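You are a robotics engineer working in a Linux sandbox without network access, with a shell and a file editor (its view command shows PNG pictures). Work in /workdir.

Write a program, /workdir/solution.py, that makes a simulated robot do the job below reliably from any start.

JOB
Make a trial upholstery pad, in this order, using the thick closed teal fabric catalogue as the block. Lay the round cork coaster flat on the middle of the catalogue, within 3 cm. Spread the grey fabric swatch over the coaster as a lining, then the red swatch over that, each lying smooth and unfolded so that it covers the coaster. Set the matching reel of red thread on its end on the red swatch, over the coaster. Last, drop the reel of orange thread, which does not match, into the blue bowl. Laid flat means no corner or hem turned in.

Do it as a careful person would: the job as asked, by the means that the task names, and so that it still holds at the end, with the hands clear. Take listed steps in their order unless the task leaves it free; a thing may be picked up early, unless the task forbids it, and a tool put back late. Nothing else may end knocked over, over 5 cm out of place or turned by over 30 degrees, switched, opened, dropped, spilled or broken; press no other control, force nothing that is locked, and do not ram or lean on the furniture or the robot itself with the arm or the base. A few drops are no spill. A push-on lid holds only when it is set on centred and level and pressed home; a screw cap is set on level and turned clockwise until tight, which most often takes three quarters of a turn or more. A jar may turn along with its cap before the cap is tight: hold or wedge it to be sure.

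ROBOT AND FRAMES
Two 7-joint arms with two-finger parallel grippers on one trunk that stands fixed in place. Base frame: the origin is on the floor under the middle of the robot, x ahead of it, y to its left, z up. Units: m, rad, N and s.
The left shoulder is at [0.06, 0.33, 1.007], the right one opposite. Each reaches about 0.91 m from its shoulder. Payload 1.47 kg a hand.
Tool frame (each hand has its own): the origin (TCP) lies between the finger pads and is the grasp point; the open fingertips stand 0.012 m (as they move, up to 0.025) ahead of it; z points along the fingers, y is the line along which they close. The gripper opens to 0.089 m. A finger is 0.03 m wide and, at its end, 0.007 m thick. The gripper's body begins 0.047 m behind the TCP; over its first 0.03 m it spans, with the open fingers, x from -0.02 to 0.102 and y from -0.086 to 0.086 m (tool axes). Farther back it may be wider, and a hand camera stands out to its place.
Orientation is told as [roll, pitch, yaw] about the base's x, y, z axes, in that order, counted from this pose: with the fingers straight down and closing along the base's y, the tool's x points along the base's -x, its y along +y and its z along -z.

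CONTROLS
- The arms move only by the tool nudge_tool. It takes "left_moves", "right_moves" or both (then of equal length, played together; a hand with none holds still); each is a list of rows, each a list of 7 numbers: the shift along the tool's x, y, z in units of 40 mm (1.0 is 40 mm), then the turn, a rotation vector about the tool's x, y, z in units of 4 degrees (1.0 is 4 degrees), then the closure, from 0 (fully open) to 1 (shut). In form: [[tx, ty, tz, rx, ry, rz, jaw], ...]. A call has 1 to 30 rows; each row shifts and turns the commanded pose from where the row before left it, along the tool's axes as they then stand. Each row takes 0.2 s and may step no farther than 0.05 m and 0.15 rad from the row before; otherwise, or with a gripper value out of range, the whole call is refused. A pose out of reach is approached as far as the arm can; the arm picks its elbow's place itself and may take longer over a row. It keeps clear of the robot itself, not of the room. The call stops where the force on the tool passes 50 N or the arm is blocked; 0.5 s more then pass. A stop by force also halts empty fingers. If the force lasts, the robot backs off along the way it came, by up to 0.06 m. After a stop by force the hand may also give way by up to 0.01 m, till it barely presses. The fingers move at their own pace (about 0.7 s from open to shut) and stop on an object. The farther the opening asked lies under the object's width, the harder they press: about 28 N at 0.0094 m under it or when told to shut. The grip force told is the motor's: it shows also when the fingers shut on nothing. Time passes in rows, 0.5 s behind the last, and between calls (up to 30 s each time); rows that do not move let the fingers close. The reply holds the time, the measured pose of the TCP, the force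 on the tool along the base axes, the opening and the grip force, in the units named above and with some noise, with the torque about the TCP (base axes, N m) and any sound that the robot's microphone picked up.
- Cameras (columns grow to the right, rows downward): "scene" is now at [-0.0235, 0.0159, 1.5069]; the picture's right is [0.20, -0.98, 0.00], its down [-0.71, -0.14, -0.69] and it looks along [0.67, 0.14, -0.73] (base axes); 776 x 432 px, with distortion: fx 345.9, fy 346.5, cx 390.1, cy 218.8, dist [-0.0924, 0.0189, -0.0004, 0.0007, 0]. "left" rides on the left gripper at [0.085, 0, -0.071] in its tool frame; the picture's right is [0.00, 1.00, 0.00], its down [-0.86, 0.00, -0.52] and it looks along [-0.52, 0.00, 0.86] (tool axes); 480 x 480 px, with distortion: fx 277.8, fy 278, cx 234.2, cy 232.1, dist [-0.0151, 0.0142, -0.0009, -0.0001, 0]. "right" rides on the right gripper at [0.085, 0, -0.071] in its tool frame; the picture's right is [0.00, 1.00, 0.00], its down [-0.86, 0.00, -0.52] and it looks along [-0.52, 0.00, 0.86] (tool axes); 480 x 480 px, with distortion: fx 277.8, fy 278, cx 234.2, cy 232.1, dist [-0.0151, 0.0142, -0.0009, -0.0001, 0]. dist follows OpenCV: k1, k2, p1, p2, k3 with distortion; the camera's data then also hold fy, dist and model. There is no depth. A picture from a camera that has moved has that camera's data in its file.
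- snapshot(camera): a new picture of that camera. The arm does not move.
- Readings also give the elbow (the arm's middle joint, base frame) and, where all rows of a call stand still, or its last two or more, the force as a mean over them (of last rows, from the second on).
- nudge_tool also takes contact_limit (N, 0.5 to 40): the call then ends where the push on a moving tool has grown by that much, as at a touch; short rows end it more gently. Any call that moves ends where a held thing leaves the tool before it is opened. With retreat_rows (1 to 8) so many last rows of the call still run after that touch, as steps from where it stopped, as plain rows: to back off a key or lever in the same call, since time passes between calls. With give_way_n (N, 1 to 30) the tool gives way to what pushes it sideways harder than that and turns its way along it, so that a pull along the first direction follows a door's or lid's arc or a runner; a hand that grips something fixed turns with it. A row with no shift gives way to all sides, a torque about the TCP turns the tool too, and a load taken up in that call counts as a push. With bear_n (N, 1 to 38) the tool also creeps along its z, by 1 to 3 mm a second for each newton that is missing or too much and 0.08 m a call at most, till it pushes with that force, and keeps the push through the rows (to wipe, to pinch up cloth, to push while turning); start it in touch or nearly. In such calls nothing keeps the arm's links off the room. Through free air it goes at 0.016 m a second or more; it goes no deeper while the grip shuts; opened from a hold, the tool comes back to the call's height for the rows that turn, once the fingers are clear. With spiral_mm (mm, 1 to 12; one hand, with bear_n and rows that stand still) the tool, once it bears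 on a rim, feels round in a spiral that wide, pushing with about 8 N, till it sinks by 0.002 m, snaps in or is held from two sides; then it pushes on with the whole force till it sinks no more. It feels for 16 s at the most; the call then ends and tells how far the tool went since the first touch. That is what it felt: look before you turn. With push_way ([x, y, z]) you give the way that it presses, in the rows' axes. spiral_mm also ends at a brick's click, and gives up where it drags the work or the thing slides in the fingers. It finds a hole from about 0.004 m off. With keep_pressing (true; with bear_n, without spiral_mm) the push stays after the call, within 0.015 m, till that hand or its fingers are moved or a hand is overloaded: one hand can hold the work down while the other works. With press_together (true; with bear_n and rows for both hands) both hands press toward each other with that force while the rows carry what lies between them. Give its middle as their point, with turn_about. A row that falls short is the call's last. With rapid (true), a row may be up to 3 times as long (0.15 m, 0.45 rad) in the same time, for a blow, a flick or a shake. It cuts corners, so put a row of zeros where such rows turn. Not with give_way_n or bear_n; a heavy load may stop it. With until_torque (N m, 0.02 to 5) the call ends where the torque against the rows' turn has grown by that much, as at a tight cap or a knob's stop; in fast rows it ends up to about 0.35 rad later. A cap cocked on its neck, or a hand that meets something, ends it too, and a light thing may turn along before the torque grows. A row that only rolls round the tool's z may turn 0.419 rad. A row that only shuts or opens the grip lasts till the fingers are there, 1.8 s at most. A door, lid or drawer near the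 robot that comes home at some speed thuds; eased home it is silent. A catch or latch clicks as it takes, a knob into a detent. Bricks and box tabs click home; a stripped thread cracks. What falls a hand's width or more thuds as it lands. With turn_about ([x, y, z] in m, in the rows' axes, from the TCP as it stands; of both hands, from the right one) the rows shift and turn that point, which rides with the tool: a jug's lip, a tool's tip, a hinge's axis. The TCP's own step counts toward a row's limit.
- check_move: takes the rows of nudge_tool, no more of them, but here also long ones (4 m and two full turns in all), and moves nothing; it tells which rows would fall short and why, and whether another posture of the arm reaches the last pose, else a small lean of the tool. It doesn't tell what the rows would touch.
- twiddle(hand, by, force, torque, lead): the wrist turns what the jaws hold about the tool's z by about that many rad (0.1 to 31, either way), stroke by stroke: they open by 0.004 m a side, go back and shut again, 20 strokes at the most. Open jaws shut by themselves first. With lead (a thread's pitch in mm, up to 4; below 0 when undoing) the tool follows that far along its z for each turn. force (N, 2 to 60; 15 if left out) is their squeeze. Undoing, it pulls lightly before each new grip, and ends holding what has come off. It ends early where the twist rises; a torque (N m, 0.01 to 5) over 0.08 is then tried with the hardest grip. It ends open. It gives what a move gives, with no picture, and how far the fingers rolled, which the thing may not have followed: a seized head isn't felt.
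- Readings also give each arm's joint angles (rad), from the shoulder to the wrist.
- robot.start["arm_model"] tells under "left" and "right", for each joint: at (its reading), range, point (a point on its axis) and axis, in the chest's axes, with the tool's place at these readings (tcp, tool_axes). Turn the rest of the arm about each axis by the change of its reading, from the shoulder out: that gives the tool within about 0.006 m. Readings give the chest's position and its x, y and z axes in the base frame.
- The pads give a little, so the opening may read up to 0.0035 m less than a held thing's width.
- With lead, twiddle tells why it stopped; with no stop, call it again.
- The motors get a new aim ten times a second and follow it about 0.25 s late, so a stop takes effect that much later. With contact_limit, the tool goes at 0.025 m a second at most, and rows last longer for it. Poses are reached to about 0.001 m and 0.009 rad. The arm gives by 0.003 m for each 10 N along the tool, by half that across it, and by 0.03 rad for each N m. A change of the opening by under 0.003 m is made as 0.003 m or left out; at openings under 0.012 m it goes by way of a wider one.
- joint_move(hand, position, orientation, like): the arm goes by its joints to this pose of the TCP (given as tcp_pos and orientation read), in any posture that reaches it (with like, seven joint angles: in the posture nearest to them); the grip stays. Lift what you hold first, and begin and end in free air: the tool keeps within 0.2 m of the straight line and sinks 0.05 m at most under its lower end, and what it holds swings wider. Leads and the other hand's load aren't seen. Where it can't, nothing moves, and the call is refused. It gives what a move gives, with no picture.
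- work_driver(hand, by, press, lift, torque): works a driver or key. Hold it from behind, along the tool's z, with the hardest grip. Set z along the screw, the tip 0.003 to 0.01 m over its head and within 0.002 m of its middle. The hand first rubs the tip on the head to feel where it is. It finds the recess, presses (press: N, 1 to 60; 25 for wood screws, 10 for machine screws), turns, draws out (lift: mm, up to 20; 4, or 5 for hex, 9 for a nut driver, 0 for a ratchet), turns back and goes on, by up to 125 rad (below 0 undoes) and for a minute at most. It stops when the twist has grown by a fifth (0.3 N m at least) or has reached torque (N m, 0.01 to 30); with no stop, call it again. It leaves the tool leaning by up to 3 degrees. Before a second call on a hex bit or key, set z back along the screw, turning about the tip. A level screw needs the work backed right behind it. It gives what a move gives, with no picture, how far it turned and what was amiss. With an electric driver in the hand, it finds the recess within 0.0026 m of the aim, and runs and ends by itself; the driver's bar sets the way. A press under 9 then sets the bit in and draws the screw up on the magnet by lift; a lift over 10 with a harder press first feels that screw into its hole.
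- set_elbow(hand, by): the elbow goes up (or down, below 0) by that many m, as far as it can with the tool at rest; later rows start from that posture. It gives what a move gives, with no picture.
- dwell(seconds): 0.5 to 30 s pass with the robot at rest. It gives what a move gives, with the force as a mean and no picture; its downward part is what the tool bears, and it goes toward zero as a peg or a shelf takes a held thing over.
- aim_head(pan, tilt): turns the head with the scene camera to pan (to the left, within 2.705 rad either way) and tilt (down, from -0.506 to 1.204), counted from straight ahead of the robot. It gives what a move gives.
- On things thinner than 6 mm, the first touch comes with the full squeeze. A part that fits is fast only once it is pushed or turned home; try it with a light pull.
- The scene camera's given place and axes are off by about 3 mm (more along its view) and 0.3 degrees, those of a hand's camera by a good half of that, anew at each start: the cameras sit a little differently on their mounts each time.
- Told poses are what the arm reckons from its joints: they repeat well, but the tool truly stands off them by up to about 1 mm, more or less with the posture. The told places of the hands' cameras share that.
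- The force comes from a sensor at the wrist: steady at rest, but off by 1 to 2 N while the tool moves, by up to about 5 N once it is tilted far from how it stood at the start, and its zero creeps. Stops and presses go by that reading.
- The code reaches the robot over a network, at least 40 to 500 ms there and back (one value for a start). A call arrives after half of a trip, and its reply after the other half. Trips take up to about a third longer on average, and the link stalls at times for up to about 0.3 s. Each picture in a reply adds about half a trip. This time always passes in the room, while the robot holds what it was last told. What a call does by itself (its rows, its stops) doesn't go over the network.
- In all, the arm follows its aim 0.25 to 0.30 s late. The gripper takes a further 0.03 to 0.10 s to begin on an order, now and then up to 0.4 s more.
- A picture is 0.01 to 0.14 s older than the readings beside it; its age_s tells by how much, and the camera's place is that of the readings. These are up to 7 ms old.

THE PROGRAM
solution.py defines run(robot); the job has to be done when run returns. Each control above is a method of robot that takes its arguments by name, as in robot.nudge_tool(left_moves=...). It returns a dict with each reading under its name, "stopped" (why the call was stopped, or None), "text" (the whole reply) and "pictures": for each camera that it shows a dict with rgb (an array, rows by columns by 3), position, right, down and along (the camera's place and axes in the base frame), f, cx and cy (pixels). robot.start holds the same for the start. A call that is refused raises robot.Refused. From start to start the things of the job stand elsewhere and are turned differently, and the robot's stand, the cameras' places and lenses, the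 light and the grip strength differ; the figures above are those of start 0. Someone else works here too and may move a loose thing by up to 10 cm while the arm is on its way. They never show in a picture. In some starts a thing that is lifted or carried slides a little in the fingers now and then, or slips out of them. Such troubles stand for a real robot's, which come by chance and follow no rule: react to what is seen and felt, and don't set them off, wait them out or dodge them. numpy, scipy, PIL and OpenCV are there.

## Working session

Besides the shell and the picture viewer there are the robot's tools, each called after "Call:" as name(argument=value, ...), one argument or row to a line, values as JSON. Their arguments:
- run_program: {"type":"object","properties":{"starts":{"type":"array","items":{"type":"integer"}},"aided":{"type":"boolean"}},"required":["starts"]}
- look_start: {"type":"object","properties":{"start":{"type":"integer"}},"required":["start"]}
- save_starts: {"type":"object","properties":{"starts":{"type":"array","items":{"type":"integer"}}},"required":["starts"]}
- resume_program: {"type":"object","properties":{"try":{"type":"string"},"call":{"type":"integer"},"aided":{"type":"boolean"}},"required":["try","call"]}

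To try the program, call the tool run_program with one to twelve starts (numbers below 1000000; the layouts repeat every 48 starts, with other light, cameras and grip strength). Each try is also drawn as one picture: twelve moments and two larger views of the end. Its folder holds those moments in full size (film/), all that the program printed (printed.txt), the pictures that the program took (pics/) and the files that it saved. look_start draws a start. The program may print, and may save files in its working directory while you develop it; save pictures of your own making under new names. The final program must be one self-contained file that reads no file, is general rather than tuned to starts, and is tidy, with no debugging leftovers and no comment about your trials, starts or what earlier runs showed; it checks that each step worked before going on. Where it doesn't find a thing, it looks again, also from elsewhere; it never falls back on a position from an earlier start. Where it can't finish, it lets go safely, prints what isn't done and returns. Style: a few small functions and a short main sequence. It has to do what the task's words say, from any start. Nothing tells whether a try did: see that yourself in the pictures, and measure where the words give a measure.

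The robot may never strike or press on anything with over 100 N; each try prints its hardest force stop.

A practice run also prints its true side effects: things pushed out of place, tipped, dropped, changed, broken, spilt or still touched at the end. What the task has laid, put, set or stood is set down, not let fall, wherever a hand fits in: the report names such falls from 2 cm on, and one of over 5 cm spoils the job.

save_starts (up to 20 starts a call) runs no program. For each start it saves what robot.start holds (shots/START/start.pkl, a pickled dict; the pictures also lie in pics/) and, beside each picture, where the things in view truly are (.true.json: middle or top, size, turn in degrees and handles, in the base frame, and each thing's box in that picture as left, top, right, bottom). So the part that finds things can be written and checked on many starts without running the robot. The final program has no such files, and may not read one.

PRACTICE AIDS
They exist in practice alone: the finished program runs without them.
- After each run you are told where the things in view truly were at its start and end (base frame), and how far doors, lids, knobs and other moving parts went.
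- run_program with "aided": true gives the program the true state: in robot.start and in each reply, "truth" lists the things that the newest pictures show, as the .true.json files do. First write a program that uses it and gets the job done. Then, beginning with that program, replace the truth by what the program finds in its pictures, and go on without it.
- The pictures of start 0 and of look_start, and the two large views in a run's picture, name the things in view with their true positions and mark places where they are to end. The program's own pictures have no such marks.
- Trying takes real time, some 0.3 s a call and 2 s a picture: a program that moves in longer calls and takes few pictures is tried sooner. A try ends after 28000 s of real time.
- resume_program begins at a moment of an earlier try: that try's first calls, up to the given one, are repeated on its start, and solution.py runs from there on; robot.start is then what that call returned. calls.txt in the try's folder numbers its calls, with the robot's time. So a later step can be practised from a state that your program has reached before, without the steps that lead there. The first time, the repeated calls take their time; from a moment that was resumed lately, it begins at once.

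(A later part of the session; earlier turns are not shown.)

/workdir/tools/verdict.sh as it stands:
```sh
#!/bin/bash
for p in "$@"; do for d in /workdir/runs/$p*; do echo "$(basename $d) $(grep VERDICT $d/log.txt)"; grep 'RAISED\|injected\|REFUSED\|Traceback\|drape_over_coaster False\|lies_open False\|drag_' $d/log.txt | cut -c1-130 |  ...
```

Call:
run_program(
  starts=[126,128,134,135,136,137,138,139,140,141,142,143],
  aided=true,
)

```text
start 126: the program ran to its end; ended at 312 s after 177 calls; force stops 0; side effects: none; picture: runs/049_start126/film.png
truly, at the start (base frame, m): coaster middle [0.462, 0.446, 0.753], turned -168.0 degrees; fabric catalogue middle [0.578, 0.021, 0.764], turned -91.0 degrees; fabric swatch middle [0.746, 0.139, 0.751], its own corners [[0.679, 0.203, 0.751], [0.683, 0.074, 0.751], [0.812, 0.076, 0.751], [0.808, 0.205, 0.751]], 100% lying open; coaster top [0.462, 0.446, 0.756], turned -168.0 degrees; fabric swatch middle [0.746, -0.021, 0.751], its own corners [[0.684, 0.048, 0.752], [0.678, -0.082, 0.751], [0.807, -0.089, 0.751], [0.813, 0.041, 0.751]], 100% lying open; thread spool middle [0.558, -0.228, 0.771], turned -66.0 degrees; thread spool middle [0.407, -0.056, 0.771], turned 120.0 degrees; slop bowl middle [0.569, -0.442, 0.793], turned 79.0 degrees; fabric catalogue cover middle [0.581, 0.021, 0.776], turned to -0.0 degrees (shut 0.0, open 178.0)
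truly, at the end (base frame, m): fabric catalogue middle [0.578, 0.021, 0.764], turned -91.0 degrees; fabric swatch middle [0.581, 0.029, 0.783], its own corners [[0.501, 0.07, 0.779], [0.542, -0.052, 0.779], [0.663, -0.009, 0.779], [0.614, 0.111, 0.779]], 100% lying open; coaster top [0.581, 0.024, 0.784], turned -136.0 degrees; fabric swatch middle [0.585, 0.027, 0.785], its own corners [[0.519, 0.089, 0.779], [0.523, -0.039, 0.779], [0.651, -0.035, 0.779], [0.643, 0.094, 0.779]], 100% lying open; thread spool middle [0.581, 0.024, 0.808], turned -45.0 degrees; thread spool middle [0.57, -0.444, 0.777], turned 66.0 degrees; slop bowl middle [0.569, -0.442, 0.793], turned 79.0 degrees
truly, parts that move: fabric catalogue cover turns from 0 (shut) to 178 (open) degrees: -0 at the start, -0 to -0 on the way, -0 at the end; sticky lint roll turns from 0 (shut) to 360 (open) degrees: -0 at the start, -0 to -0 on the way, -0 at the end; sewing drawer slides from 0 (shut) to 320 (open) mm: 0 at the start, 0 to 0 on the way, 0 at the end; dial turns from 0 (shut) to 355 (open) degrees: 0 at the start, 0 to 0 on the way, 0 at the end; linen drawer slides from 0 (shut) to 320 (open) mm: 0 at the start, 0 to 0 on the way, 0 at the end; iron heat dial turns from 0 (shut) to 270 (open) degrees: 0 at the start, 0 to 0 on the way, 0 at the end

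start 128: the program ran to its end; ended at 413 s after 227 calls; force stops 0; side effects: none; picture: runs/049_start128/film.png
truly, at the start (base frame, m): coaster middle [0.612, 0.442, 0.753], turned -15.0 degrees; fabric catalogue middle [0.548, 0.061, 0.764], turned -78.0 degrees; fabric swatch middle [0.796, 0.089, 0.751], its own corners [[0.729, 0.153, 0.751], [0.733, 0.024, 0.751], [0.862, 0.026, 0.751], [0.858, 0.155, 0.751]], 100% lying open; coaster top [0.612, 0.442, 0.756], turned -15.0 degrees; fabric swatch middle [0.796, -0.071, 0.751], its own corners [[0.734, -0.003, 0.752], [0.728, -0.132, 0.751], [0.857, -0.139, 0.751], [0.863, -0.01, 0.751]], 100% lying open; thread spool middle [0.497, -0.121, 0.771], turned 20.0 degrees; thread spool middle [0.604, -0.219, 0.771], turned -20.0 degrees; slop bowl middle [0.593, -0.523, 0.793], turned 166.0 degrees; fabric catalogue cover middle [0.551, 0.061, 0.776], turned to -0.0 degrees (shut 0.0, open 178.0)
truly, at the end (base frame, m): fabric catalogue middle [0.548, 0.061, 0.764], turned -78.0 degrees; fabric swatch middle [0.557, 0.05, 0.783], its own corners [[0.51, -0.026, 0.779], [0.632, 0.003, 0.779], [0.605, 0.128, 0.779], [0.48, 0.095, 0.779]], 100% lying open; coaster top [0.558, 0.052, 0.784], turned 8.0 degrees; fabric swatch middle [0.558, 0.052, 0.786], its own corners [[0.48, 0.101, 0.781], [0.511, -0.024, 0.782], [0.633, 0.002, 0.781], [0.606, 0.128, 0.781]], 100% lying open; thread spool middle [0.559, 0.051, 0.808], turned 31.0 degrees; thread spool middle [0.591, -0.524, 0.777], turned -45.0 degrees; slop bowl middle [0.593, -0.523, 0.793], turned 166.0 degrees
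truly, parts that move: fabric catalogue cover turns from 0 (shut) to 178 (open) degrees: -0 at the start, -0 to -0 on the way, -0 at the end; sewing drawer slides from 0 (shut) to 320 (open) mm: 0 at the start, 0 to 0 on the way, 0 at the end; sticky lint roll turns from 0 (shut) to 360 (open) degrees: -0 at the start, -0 to -0 on the way, -0 at the end; dial turns from 0 (shut) to 355 (open) degrees: 0 at the start, 0 to 0 on the way, 0 at the end; linen drawer slides from 0 (shut) to 320 (open) mm: 0 at the start, 0 to 0 on the way, 0 at the end; iron heat dial turns from 0 (shut) to 270 (open) degrees: 0 at the start, 0 to 0 on the way, 0 at the end

start 134: the program ran to its end; ended at 359 s after 150 calls; force stops 0; side effects: none; picture: runs/049_start134/film.png
truly, at the start (base frame, m): coaster middle [0.549, 0.273, 0.753], turned -179.0 degrees; fabric catalogue middle [0.611, -0.1, 0.764], turned -102.0 degrees; fabric swatch middle [0.796, 0.089, 0.751], its own corners [[0.729, 0.153, 0.751], [0.733, 0.024, 0.751], [0.862, 0.026, 0.751], [0.858, 0.155, 0.751]], 100% lying open; coaster top [0.549, 0.273, 0.756], turned -179.0 degrees; fabric swatch middle [0.796, -0.071, 0.751], its own corners [[0.734, -0.003, 0.752], [0.728, -0.132, 0.751], [0.857, -0.139, 0.751], [0.863, -0.01, 0.751]], 100% lying open; thread spool middle [0.455, -0.384, 0.771], turned -57.0 degrees; thread spool middle [0.504, -0.294, 0.771], turned 36.0 degrees; slop bowl middle [0.566, -0.558, 0.793], turned 100.0 degrees; fabric catalogue cover middle [0.614, -0.101, 0.776], turned to -0.0 degrees (shut 0.0, open 178.0)
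truly, at the end (base frame, m): fabric catalogue middle [0.611, -0.1, 0.764], turned -102.0 degrees; fabric swatch middle [0.609, -0.108, 0.783], its own corners [[0.562, -0.03, 0.779], [0.533, -0.156, 0.779], [0.658, -0.185, 0.779], [0.684, -0.058, 0.779]], 100% lying open; coaster top [0.609, -0.105, 0.784], turned -154.0 degrees; fabric swatch middle [0.607, -0.108, 0.785], its own corners [[0.553, -0.033, 0.78], [0.535, -0.161, 0.781], [0.656, -0.182, 0.781], [0.68, -0.055, 0.781]], 100% lying open; thread spool middle [0.61, -0.105, 0.808], turned -43.0 degrees; thread spool middle [0.568, -0.558, 0.777], turned -1.0 degrees; slop bowl middle [0.566, -0.558, 0.793], turned 100.0 degrees
truly, parts that move: fabric catalogue cover turns from 0 (shut) to 178 (open) degrees: -0 at the start, -0 to -0 on the way, -0 at the end; sewing drawer slides from 0 (shut) to 320 (open) mm: 0 at the start, 0 to 0 on the way, 0 at the end; sticky lint roll turns from 0 (shut) to 360 (open) degrees: -0 at the start, -0 to -0 on the way, -0 at the end; dial turns from 0 (shut) to 355 (open) degrees: 0 at the start, 0 to 0 on the way, 0 at the end; linen drawer slides from 0 (shut) to 320 (open) mm: 0 at the start, 0 to 0 on the way, 0 at the end; iron heat dial turns from 0 (shut) to 270 (open) degrees: 0 at the start, 0 to 0 on the way, 0 at the end

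start 135: the program ran to its end; ended at 284 s after 154 calls; force stops 0; side effects: none; picture: runs/049_start135/film.png
truly, at the start (base frame, m): coaster middle [0.645, 0.312, 0.753], turned -142.0 degrees; fabric catalogue middle [0.529, 0.064, 0.764], turned 105.0 degrees; fabric swatch middle [0.796, 0.089, 0.751], its own corners [[0.729, 0.153, 0.751], [0.733, 0.024, 0.751], [0.862, 0.026, 0.751], [0.858, 0.155, 0.751]], 100% lying open; coaster top [0.645, 0.312, 0.756], turned -142.0 degrees; fabric swatch middle [0.796, -0.071, 0.751], its own corners [[0.734, -0.003, 0.752], [0.728, -0.132, 0.751], [0.857, -0.139, 0.751], [0.863, -0.01, 0.751]], 100% lying open; thread spool middle [0.475, -0.202, 0.771], turned -34.0 degrees; thread spool middle [0.742, -0.161, 0.771], turned 15.0 degrees; slop bowl middle [0.509, -0.41, 0.793], turned 116.0 degrees; fabric catalogue cover middle [0.526, 0.063, 0.776], turned to -0.0 degrees (shut 0.0, open 178.0); spare sofa leg middle [0.8, -0.26, 0.879], turned -86.0 degrees
truly, at the end (base frame, m): fabric catalogue middle [0.529, 0.064, 0.764], turned 105.0 degrees; fabric swatch middle [0.529, 0.062, 0.783], its own corners [[0.581, 0.136, 0.779], [0.454, 0.112, 0.779], [0.479, -0.014, 0.779], [0.605, 0.016, 0.779]], 100% lying open; coaster top [0.532, 0.062, 0.784], turned -118.0 degrees; fabric swatch middle [0.526, 0.07, 0.786], its own corners [[0.45, 0.12, 0.78], [0.477, -0.006, 0.781], [0.602, 0.022, 0.781], [0.571, 0.146, 0.779]], 100% lying open; thread spool middle [0.527, 0.066, 0.808], turned -9.0 degrees; thread spool middle [0.51, -0.407, 0.777], turned 5.0 degrees; slop bowl middle [0.509, -0.41, 0.793], turned 116.0 degrees
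truly, parts that move: fabric catalogue cover turns from 0 (shut) to 178 (open) degrees: -0 at the start, -0 to -0 on the way, -0 at the end; sewing drawer slides from 0 (shut) to 320 (open) mm: 0 at the start, 0 to 0 on the way, 0 at the end; sticky lint roll turns from 0 (shut) to 360 (open) degrees: -0 at the start, -0 to -0 on the way, -0 at the end; dial turns from 0 (shut) to 355 (open) degrees: 0 at the start, 0 to 0 on the way, 0 at the end; linen drawer slides from 0 (shut) to 320 (open) mm: 0 at the start, 0 to 0 on the way, 0 at the end

start 136: the program ran to its end; ended at 409 s after 203 calls; force stops 0; side effects: none; picture: runs/049_start136/film.png
truly, at the start (base frame, m): coaster middle [0.584, 0.34, 0.753], turned 86.0 degrees; fabric catalogue middle [0.565, 0.04, 0.764], turned 94.0 degrees; fabric swatch middle [0.846, 0.139, 0.751], its own corners [[0.779, 0.203, 0.751], [0.783, 0.074, 0.751], [0.912, 0.076, 0.751], [0.908, 0.205, 0.751]], 100% lying open; coaster top [0.584, 0.34, 0.756], turned 86.0 degrees; fabric swatch middle [0.846, -0.021, 0.751], its own corners [[0.784, 0.047, 0.752], [0.778, -0.082, 0.751], [0.907, -0.089, 0.751], [0.913, 0.04, 0.751]], 100% lying open; thread spool middle [0.556, -0.334, 0.771], turned 6.0 degrees; thread spool middle [0.507, -0.202, 0.771], turned -49.0 degrees; slop bowl middle [0.6, -0.526, 0.793], turned -93.0 degrees; fabric catalogue cover middle [0.561, 0.04, 0.776], turned to -0.0 degrees (shut 0.0, open 178.0)
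truly, at the end (base frame, m): fabric catalogue middle [0.565, 0.04, 0.764], turned 94.0 degrees; fabric swatch middle [0.565, 0.04, 0.783], its own corners [[0.49, 0.093, 0.779], [0.514, -0.034, 0.779], [0.64, -0.01, 0.779], [0.613, 0.116, 0.779]], 100% lying open; coaster top [0.567, 0.039, 0.784], turned 104.0 degrees; fabric swatch middle [0.569, 0.039, 0.786], its own corners [[0.497, 0.095, 0.781], [0.517, -0.033, 0.781], [0.637, -0.018, 0.779], [0.624, 0.108, 0.78]], 99% lying open; thread spool middle [0.566, 0.041, 0.808], turned 43.0 degrees; thread spool middle [0.601, -0.526, 0.777], turned -81.0 degrees; slop bowl middle [0.6, -0.526, 0.793], turned -93.0 degrees
truly, parts that move: fabric catalogue cover turns from 0 (shut) to 178 (open) degrees: -0 at the start, -0 to -0 on the way, -0 at the end; sewing drawer slides from 0 (shut) to 320 (open) mm: 0 at the start, 0 to 0 on the way, 0 at the end; sticky lint roll turns from 0 (shut) to 360 (open) degrees: -0 at the start, -0 to -0 on the way, -0 at the end; dial turns from 0 (shut) to 355 (open) degrees: 0 at the start, 0 to 0 on the way, 0 at the end; linen drawer slides from 0 (shut) to 320 (open) mm: 0 at the start, 0 to 0 on the way, 0 at the end; iron heat dial turns from 0 (shut) to 270 (open) degrees: 0 at the start, 0 to 0 on the way, 0 at the end

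start 137: the program ran to its end; ended at 287 s after 157 calls; force stops 0; side effects: none; picture: runs/049_start137/film.png
truly, at the start (base frame, m): coaster middle [0.566, 0.283, 0.753], turned 98.0 degrees; fabric catalogue middle [0.544, -0.049, 0.764], turned 95.0 degrees; fabric swatch middle [0.746, 0.039, 0.751], its own corners [[0.679, 0.103, 0.751], [0.683, -0.026, 0.751], [0.812, -0.024, 0.751], [0.808, 0.105, 0.751]], 100% lying open; coaster top [0.566, 0.283, 0.756], turned 98.0 degrees; fabric swatch middle [0.746, -0.121, 0.751], its own corners [[0.684, -0.052, 0.752], [0.678, -0.182, 0.751], [0.807, -0.189, 0.751], [0.813, -0.059, 0.751]], 100% lying open; thread spool middle [0.423, -0.465, 0.771], turned 27.0 degrees; thread spool middle [0.542, -0.268, 0.771], turned -109.0 degrees; slop bowl middle [0.557, -0.474, 0.793], turned 86.0 degrees; fabric catalogue cover middle [0.541, -0.049, 0.776], turned to -0.0 degrees (shut 0.0, open 178.0)
truly, at the end (base frame, m): coaster middle [0.549, -0.05, 0.781], turned 116.0 degrees; fabric catalogue middle [0.544, -0.049, 0.764], turned 95.0 degrees; fabric swatch middle [0.552, -0.059, 0.783], its own corners [[0.469, -0.02, 0.779], [0.515, -0.14, 0.779], [0.634, -0.098, 0.779], [0.59, 0.023, 0.779]], 100% lying open; coaster top [0.549, -0.05, 0.784], turned 116.0 degrees; fabric swatch middle [0.553, -0.055, 0.785], its own corners [[0.478, -0.002, 0.779], [0.503, -0.129, 0.78], [0.625, -0.109, 0.78], [0.604, 0.019, 0.779]], 100% lying open; thread spool middle [0.552, -0.051, 0.808], turned 45.0 degrees; thread spool middle [0.557, -0.476, 0.777], turned -133.0 degrees; slop bowl middle [0.557, -0.474, 0.793], turned 86.0 degrees
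truly, parts that move: fabric catalogue cover turns from 0 (shut) to 178 (open) degrees: -0 at the start, -0 to -0 on the way, -0 at the end; sewing drawer slides from 0 (shut) to 320 (open) mm: 0 at the start, 0 to 0 on the way, 0 at the end; sticky lint roll turns from 0 (shut) to 360 (open) degrees: -0 at the start, -0 to -0 on the way, -0 at the end; dial turns from 0 (shut) to 355 (open) degrees: 0 at the start, 0 to 0 on the way, 0 at the end; linen drawer slides from 0 (shut) to 320 (open) mm: 0 at the start, 0 to 0 on the way, 0 at the end

start 138: the program ran to its end; ended at 391 s after 179 calls; force stops 0; side effects: none; picture: runs/049_start138/film.png
truly, at the start (base frame, m): coaster middle [0.588, 0.15, 0.753], turned 100.0 degrees; fabric catalogue middle [0.668, -0.096, 0.764], turned 100.0 degrees; fabric swatch middle [0.846, 0.089, 0.751], its own corners [[0.779, 0.153, 0.751], [0.783, 0.024, 0.751], [0.912, 0.026, 0.751], [0.908, 0.155, 0.751]], 100% lying open; coaster top [0.588, 0.15, 0.756], turned 100.0 degrees; fabric swatch middle [0.846, -0.071, 0.751], its own corners [[0.784, -0.003, 0.752], [0.778, -0.132, 0.751], [0.907, -0.139, 0.751], [0.913, -0.01, 0.751]], 100% lying open; thread spool middle [0.507, -0.142, 0.771], turned -145.0 degrees; thread spool middle [0.59, -0.3, 0.771], turned 14.0 degrees; slop bowl middle [0.618, -0.493, 0.793], turned -122.0 degrees; fabric catalogue cover middle [0.665, -0.096, 0.776], turned to -0.0 degrees (shut 0.0, open 178.0)
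truly, at the end (base frame, m): fabric catalogue middle [0.668, -0.096, 0.764], turned 100.0 degrees; fabric swatch middle [0.67, -0.1, 0.783], its own corners [[0.678, -0.009, 0.779], [0.58, -0.093, 0.779], [0.665, -0.19, 0.779], [0.759, -0.102, 0.779]], 100% lying open; coaster top [0.671, -0.1, 0.784], turned 134.0 degrees; fabric swatch middle [0.67, -0.096, 0.785], its own corners [[0.588, -0.055, 0.779], [0.631, -0.177, 0.779], [0.749, -0.139, 0.779], [0.711, -0.016, 0.779]], 100% lying open; thread spool middle [0.669, -0.099, 0.808], turned -148.0 degrees; thread spool middle [0.617, -0.496, 0.777], turned -7.0 degrees; slop bowl middle [0.618, -0.493, 0.793], turned -122.0 degrees
truly, parts that move: fabric catalogue cover turns from 0 (shut) to 178 (open) degrees: -0 at the start, -0 to -0 on the way, -0 at the end; sewing drawer slides from 0 (shut) to 320 (open) mm: 0 at the start, 0 to 0 on the way, 0 at the end; sticky lint roll turns from 0 (shut) to 360 (open) degrees: -0 at the start, -0 to -0 on the way, -0 at the end; dial turns from 0 (shut) to 355 (open) degrees: 0 at the start, 0 to 0 on the way, 0 at the end; linen drawer slides from 0 (shut) to 320 (open) mm: 0 at the start, 0 to 0 on the way, 0 at the end

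start 139: the program ran to its end; ended at 298 s after 164 calls; force stops 0; side effects: none; picture: runs/049_start139/film.png
truly, at the start (base frame, m): coaster middle [0.593, 0.403, 0.753], turned -115.0 degrees; fabric catalogue middle [0.475, 0.008, 0.764], turned 88.0 degrees; fabric swatch middle [0.746, 0.089, 0.751], its own corners [[0.679, 0.153, 0.751], [0.683, 0.024, 0.751], [0.812, 0.026, 0.751], [0.808, 0.155, 0.751]], 100% lying open; coaster top [0.593, 0.403, 0.756], turned -115.0 degrees; fabric swatch middle [0.746, -0.071, 0.751], its own corners [[0.684, -0.003, 0.752], [0.678, -0.132, 0.751], [0.807, -0.139, 0.751], [0.813, -0.01, 0.751]], 100% lying open; thread spool middle [0.54, -0.273, 0.771], turned 9.0 degrees; thread spool middle [0.45, -0.333, 0.771], turned 21.0 degrees; slop bowl middle [0.535, -0.466, 0.793], turned -145.0 degrees; fabric catalogue cover middle [0.471, 0.008, 0.776], turned to -0.0 degrees (shut 0.0, open 178.0)
truly, at the end (base frame, m): fabric catalogue middle [0.474, 0.008, 0.764], turned 88.0 degrees; fabric swatch middle [0.484, 0.005, 0.783], its own corners [[0.401, 0.04, 0.779], [0.451, -0.079, 0.779], [0.568, -0.027, 0.78], [0.512, 0.089, 0.779]], 100% lying open; coaster top [0.477, 0.008, 0.784], turned -95.0 degrees; fabric swatch middle [0.475, 0.011, 0.785], its own corners [[0.419, 0.081, 0.779], [0.406, -0.047, 0.779], [0.534, -0.059, 0.779], [0.542, 0.07, 0.779]], 100% lying open; thread spool middle [0.477, 0.008, 0.808], turned 55.0 degrees; thread spool middle [0.536, -0.466, 0.777], turned -26.0 degrees; slop bowl middle [0.535, -0.466, 0.793], turned -145.0 degrees
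truly, parts that move: fabric catalogue cover turns from 0 (shut) to 178 (open) degrees: -0 at the start, -0 to -0 on the way, -0 at the end; sewing drawer slides from 0 (shut) to 320 (open) mm: 0 at the start, 0 to 0 on the way, 0 at the end; sticky lint roll turns from 0 (shut) to 360 (open) degrees: -0 at the start, -0 to -0 on the way, -0 at the end; dial turns from 0 (shut) to 355 (open) degrees: 0 at the start, 0 to 0 on the way, 0 at the end; linen drawer slides from 0 (shut) to 320 (open) mm: 0 at the start, 0 to 0 on the way, 0 at the end

start 140: the program ran to its end; ended at 339 s after 189 calls; force stops 0; side effects: none; picture: runs/049_start140/film.png
truly, at the start (base frame, m): coaster middle [0.707, 0.373, 0.753], turned -4.0 degrees; fabric catalogue middle [0.611, 0.087, 0.764], turned 149.0 degrees; fabric swatch middle [0.846, 0.139, 0.751], its own corners [[0.779, 0.203, 0.751], [0.783, 0.074, 0.751], [0.912, 0.076, 0.751], [0.908, 0.205, 0.751]], 100% lying open; coaster top [0.707, 0.373, 0.756], turned -4.0 degrees; fabric swatch middle [0.846, -0.021, 0.751], its own corners [[0.784, 0.048, 0.752], [0.778, -0.082, 0.751], [0.907, -0.089, 0.751], [0.913, 0.041, 0.751]], 100% lying open; thread spool middle [0.645, -0.167, 0.771], turned -37.0 degrees; thread spool middle [0.749, -0.25, 0.771], turned -86.0 degrees; slop bowl middle [0.559, -0.508, 0.793], turned -122.0 degrees; fabric catalogue cover middle [0.609, 0.084, 0.776], turned to -0.0 degrees (shut 0.0, open 178.0)
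truly, at the end (base frame, m): fabric catalogue middle [0.611, 0.087, 0.764], turned 149.0 degrees; fabric swatch middle [0.614, 0.081, 0.783], its own corners [[0.586, 0.168, 0.779], [0.529, 0.052, 0.779], [0.645, -0.005, 0.779], [0.698, 0.113, 0.779]], 100% lying open; coaster top [0.612, 0.084, 0.784], turned 21.0 degrees; fabric swatch middle [0.626, 0.085, 0.785], its own corners [[0.535, 0.078, 0.781], [0.634, -0.004, 0.78], [0.716, 0.088, 0.779], [0.619, 0.173, 0.779]], 100% lying open; thread spool middle [0.611, 0.084, 0.808], turned -17.0 degrees; thread spool middle [0.561, -0.507, 0.777], turned -122.0 degrees; slop bowl middle [0.559, -0.508, 0.793], turned -123.0 degrees
truly, parts that move: fabric catalogue cover turns from 0 (shut) to 178 (open) degrees: -0 at the start, -0 to -0 on the way, -0 at the end; sewing drawer slides from 0 (shut) to 320 (open) mm: 0 at the start, 0 to 0 on the way, 0 at the end; sticky lint roll turns from 0 (shut) to 360 (open) degrees: -0 at the start, -0 to -0 on the way, -0 at the end; dial turns from 0 (shut) to 355 (open) degrees: 0 at the start, 0 to 0 on the way, 0 at the end; linen drawer slides from 0 (shut) to 320 (open) mm: 0 at the start, 0 to 0 on the way, 0 at the end

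start 141: the program ran to its end; ended at 413 s after 186 calls; force stops 0; side effects: none; picture: runs/049_start141/film.png
truly, at the start (base frame, m): coaster middle [0.536, 0.292, 0.753], turned -14.0 degrees; fabric catalogue middle [0.526, -0.057, 0.764], turned -31.0 degrees; fabric swatch middle [0.746, 0.039, 0.751], its own corners [[0.679, 0.103, 0.751], [0.683, -0.026, 0.751], [0.812, -0.024, 0.751], [0.808, 0.105, 0.751]], 100% lying open; coaster top [0.536, 0.292, 0.756], turned -14.0 degrees; fabric swatch middle [0.746, -0.121, 0.751], its own corners [[0.684, -0.053, 0.752], [0.678, -0.182, 0.751], [0.807, -0.189, 0.751], [0.813, -0.06, 0.751]], 100% lying open; thread spool middle [0.525, -0.237, 0.771], turned -43.0 degrees; thread spool middle [0.415, -0.315, 0.771], turned -160.0 degrees; slop bowl middle [0.481, -0.65, 0.793], turned 23.0 degrees; fabric catalogue cover middle [0.528, -0.054, 0.776], turned to -0.0 degrees (shut 0.0, open 178.0); spare sofa leg middle [0.75, -0.31, 0.879], turned -86.0 degrees
truly, at the end (base frame, m): fabric catalogue middle [0.526, -0.057, 0.764], turned -31.0 degrees; fabric swatch middle [0.531, -0.069, 0.783], its own corners [[0.51, 0.02, 0.779], [0.444, -0.091, 0.779], [0.554, -0.157, 0.779], [0.616, -0.043, 0.779]], 100% lying open; coaster top [0.529, -0.066, 0.784], turned 25.0 degrees; fabric swatch middle [0.528, -0.066, 0.786], its own corners [[0.438, -0.088, 0.781], [0.55, -0.153, 0.781], [0.616, -0.047, 0.78], [0.507, 0.021, 0.78]], 100% lying open; thread spool middle [0.529, -0.066, 0.808], turned -25.0 degrees; thread spool middle [0.479, -0.65, 0.777], turned -154.0 degrees; slop bowl middle [0.481, -0.65, 0.793], turned 23.0 degrees
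truly, parts that move: fabric catalogue cover turns from 0 (shut) to 178 (open) degrees: -0 at the start, -0 to -0 on the way, -0 at the end; sewing drawer slides from 0 (shut) to 320 (open) mm: 0 at the start, 0 to 0 on the way, 0 at the end; sticky lint roll turns from 0 (shut) to 360 (open) degrees: -0 at the start, -0 to -0 on the way, -0 at the end; dial turns from 0 (shut) to 355 (open) degrees: 0 at the start, 0 to 0 on the way, 0 at the end; linen drawer slides from 0 (shut) to 320 (open) mm: 0 at the start, 0 to 0 on the way, 0 at the end; iron heat dial turns from 0 (shut) to 270 (open) degrees: 0 at the start, 0 to 0 on the way, 0 at the end

start 142: the program ran to its end; ended at 288 s after 150 calls; force stops 0; side effects: none; picture: runs/049_start142/film.png
truly, at the start (base frame, m): coaster middle [0.646, 0.266, 0.753], turned -22.0 degrees; fabric catalogue middle [0.537, -0.013, 0.764], turned -65.0 degrees; fabric swatch middle [0.796, 0.039, 0.751], its own corners [[0.729, 0.103, 0.751], [0.733, -0.026, 0.751], [0.862, -0.024, 0.751], [0.858, 0.105, 0.751]], 100% lying open; coaster top [0.646, 0.266, 0.756], turned -22.0 degrees; fabric swatch middle [0.796, -0.121, 0.751], its own corners [[0.734, -0.053, 0.752], [0.728, -0.182, 0.751], [0.857, -0.189, 0.751], [0.863, -0.06, 0.751]], 100% lying open; thread spool middle [0.456, -0.237, 0.771], turned -36.0 degrees; thread spool middle [0.697, -0.103, 0.771], turned -146.0 degrees; slop bowl middle [0.558, -0.522, 0.793], turned -120.0 degrees; fabric catalogue cover middle [0.54, -0.011, 0.776], turned to -0.0 degrees (shut 0.0, open 178.0); spare sofa leg middle [0.8, -0.31, 0.879], turned -86.0 degrees
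truly, at the end (base frame, m): fabric catalogue middle [0.537, -0.013, 0.764], turned -65.0 degrees; fabric swatch middle [0.545, -0.014, 0.783], its own corners [[0.583, 0.069, 0.779], [0.462, 0.022, 0.779], [0.51, -0.097, 0.779], [0.629, -0.046, 0.779]], 100% lying open; coaster top [0.542, -0.014, 0.784], turned -5.0 degrees; fabric swatch middle [0.544, -0.016, 0.785], its own corners [[0.453, -0.003, 0.779], [0.532, -0.105, 0.779], [0.632, -0.03, 0.779], [0.556, 0.073, 0.779]], 100% lying open; thread spool middle [0.542, -0.015, 0.808], turned -14.0 degrees; thread spool middle [0.557, -0.523, 0.777], turned -177.0 degrees; slop bowl middle [0.558, -0.522, 0.793], turned -120.0 degrees
truly, parts that move: fabric catalogue cover turns from 0 (shut) to 178 (open) degrees: -0 at the start, -0 to -0 on the way, -0 at the end; sewing drawer slides from 0 (shut) to 320 (open) mm: 0 at the start, 0 to 0 on the way, 0 at the end; sticky lint roll turns from 0 (shut) to 360 (open) degrees: -0 at the start, -0 to -0 on the way, -0 at the end; dial turns from 0 (shut) to 355 (open) degrees: 0 at the start, 0 to 0 on the way, 0 at the end; linen drawer slides from 0 (shut) to 320 (open) mm: 0 at the start, 0 to 0 on the way, 0 at the end

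start 143: the program ran to its end; ended at 299 s after 167 calls; force stops 0; side effects: none; picture: runs/049_start143/film.png
truly, at the start (base frame, m): coaster middle [0.487, 0.447, 0.753], turned 94.0 degrees; fabric catalogue middle [0.538, 0.091, 0.764], turned 8.0 degrees; fabric swatch middle [0.746, 0.089, 0.751], its own corners [[0.679, 0.153, 0.751], [0.683, 0.024, 0.751], [0.812, 0.026, 0.751], [0.808, 0.155, 0.751]], 100% lying open; coaster top [0.487, 0.447, 0.756], turned 94.0 degrees; fabric swatch middle [0.746, -0.071, 0.751], its own corners [[0.684, -0.003, 0.752], [0.678, -0.132, 0.751], [0.807, -0.139, 0.751], [0.813, -0.01, 0.751]], 100% lying open; thread spool middle [0.428, -0.16, 0.771], turned 99.0 degrees; thread spool middle [0.622, -0.316, 0.771], turned 77.0 degrees; slop bowl middle [0.472, -0.329, 0.793], turned 45.0 degrees; fabric catalogue cover middle [0.538, 0.095, 0.776], turned to -0.0 degrees (shut 0.0, open 178.0)
truly, at the end (base frame, m): fabric catalogue middle [0.538, 0.091, 0.764], turned 8.0 degrees; fabric swatch middle [0.535, 0.087, 0.783], its own corners [[0.463, 0.143, 0.779], [0.481, 0.015, 0.779], [0.609, 0.033, 0.779], [0.586, 0.16, 0.779]], 100% lying open; coaster top [0.537, 0.093, 0.784], turned 118.0 degrees; fabric swatch middle [0.541, 0.093, 0.785], its own corners [[0.457, 0.129, 0.78], [0.51, 0.011, 0.78], [0.622, 0.056, 0.779], [0.575, 0.176, 0.779]], 100% lying open; thread spool middle [0.533, 0.09, 0.808], turned 115.0 degrees; thread spool middle [0.471, -0.329, 0.777], turned -9.0 degrees; slop bowl middle [0.472, -0.329, 0.793], turned 45.0 degrees
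truly, parts that move: fabric catalogue cover turns from 0 (shut) to 178 (open) degrees: -0 at the start, -0 to -0 on the way, -0 at the end; sewing drawer slides from 0 (shut) to 320 (open) mm: 0 at the start, 0 to 0 on the way, 0 at the end; sticky lint roll turns from 0 (shut) to 360 (open) degrees: -0 at the start, -0 to -0 on the way, -0 at the end; dial turns from 0 (shut) to 355 (open) degrees: 0 at the start, 0 to 0 on the way, 0 at the end
```

```bash
cd /workdir && tools/verdict.sh 049 | cut -c1-175 | head -50
```

```text
049_start126 [177  311.7] VERDICT GOOD coaster 4 | margin 9 open 1.0 top 0.789 | margin 10 open 1.0 top 0.792 | reel 0 tilt 0 | bowl 2 | setbacks 0 slips 0 drapes 3 pinches 2
049_start128 [227  412.2] VERDICT GOOD coaster 13 | margin 11 open 1.0 top 0.789 | margin 13 open 1.0 top 0.792 | reel 1 tilt 0 | bowl 2 | setbacks 0 slips 0 drapes 6 pinches 
      [ 92  159.4] << lies_open False
049_start134 [150  358.3] VERDICT GOOD coaster 5 | margin 13 open 1.0 top 0.788 | margin 10 open 1.0 top 0.79 | reel 1 tilt 0 | bowl 2 | setbacks 0 slips 0 drapes 2 pinches 2
049_start135 [154  284.1] VERDICT GOOD coaster 4 | margin 12 open 1.0 top 0.79 | margin 4 open 1.0 top 0.792 | reel 6 tilt 0 | bowl 3 | setbacks 0 slips 0 drapes 3 pinches 2
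049_start136 [203  408.3] VERDICT GOOD coaster 2 | margin 11 open 1.0 top 0.788 | margin 11 open 0.99 top 0.793 | reel 2 tilt 0 | bowl 1 | setbacks 0 slips 0 drapes 6 pinches 
      [103  215.7] << drape_over_coaster False
049_start137 [157  287.0] VERDICT GOOD coaster 5 | margin 5 open 1.0 top 0.786 | margin 9 open 1.0 top 0.791 | reel 3 tilt 0 | bowl 2 | setbacks 0 slips 0 drapes 4 pinches 2
049_start138 [179  390.6] VERDICT GOOD coaster 5 | margin 12 open 1.0 top 0.788 | margin 11 open 1.0 top 0.791 | reel 2 tilt 0 | bowl 3 | setbacks 0 slips 0 drapes 4 pinches 2
049_start139 [164  297.4] VERDICT GOOD coaster 3 | margin 8 open 1.0 top 0.789 | margin 11 open 1.0 top 0.792 | reel 0 tilt 0 | bowl 1 | setbacks 0 slips 0 drapes 3 pinches 2
049_start140 [189  339.1] VERDICT GOOD coaster 3 | margin 10 open 1.0 top 0.789 | margin 4 open 1.0 top 0.792 | reel 1 tilt 0 | bowl 2 | setbacks 0 slips 0 drapes 2 pinches 2
049_start141 [186  411.8] VERDICT GOOD coaster 9 | margin 10 open 1.0 top 0.789 | margin 12 open 1.0 top 0.791 | reel 0 tilt 0 | bowl 2 | setbacks 0 slips 0 drapes 3 pinches 2
049_start142 [150  288.0] VERDICT GOOD coaster 5 | margin 11 open 1.0 top 0.788 | margin 12 open 1.0 top 0.791 | reel 1 tilt 0 | bowl 1 | setbacks 0 slips 0 drapes 3 pinches 2
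049_start143 [167  299.2] VERDICT GOOD coaster 2 | margin 10 open 1.0 top 0.79 | margin 8 open 1.0 top 0.792 | reel 5 tilt 0 | bowl 1 | setbacks 1 slips 0 drapes 3 pinches 2
      [ 19   35.8] << RAISED push_coaster Setback('the fingers came down on something')
```

```bash
cd /workdir && ls && cat build.sh && wc -l src/*.py && diff -r src /tmp/src_v6 && echo same && cat tools/inj.sh && cat tools/verdict.sh
```

```text
build.sh
dev
pics
runs
shots
solution.py
src
start0
tools
view
#!/bin/bash
# build.sh dev [extra.py] | final
cd /workdir
if [ "$1" = dev ]; then cat src/*.py $2 dev/harness.py > solution.py; else cat src/*.py > solution.py; fi
python3 -c "import ast;ast.parse(open('solution.py').read())"
   79 src/a_base.py
  145 src/b_arm.py
  157 src/c_see.py
  162 src/d_bench.py
  142 src/e_coaster.py
  187 src/f_cloth.py
  187 src/g_reels.py
   34 src/h_main.py
 1093 total
same
#!/bin/bash
# inj.sh SEED COUNT things
cd /workdir
python3 - "$@" <<'P' > /tmp/inj.py
import sys
A={'c':('coaster',['scoop_coaster']),'g':('grey swatch',['pinch_up','drape_over_coaster','drape']),'r':('red swatch',['pinch_up','drape_over_coaster','drape']),'R':('red reel',['carry_reel']),'O':('orange reel',['carry_reel'])}
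print(f"\n_SEED, _COUNT, _SLIPS = {sys.argv[1]}, {sys.argv[2]}, {dict(A[k] for k in sys.argv[3])}")
print(open('/workdir/dev/inject.py').read())
P
./build.sh dev /tmp/inj.py
#!/bin/bash
for p in "$@"; do for d in /workdir/runs/$p*; do echo "$(basename $d) $(grep VERDICT $d/log.txt)"; grep 'RAISED\|injected\|REFUSED\|Traceback\|drape_over_coaster False\|lies_open False\|drag_' $d/log.txt | cut -c1-130 | sed 's/^/      /'; done; done
```

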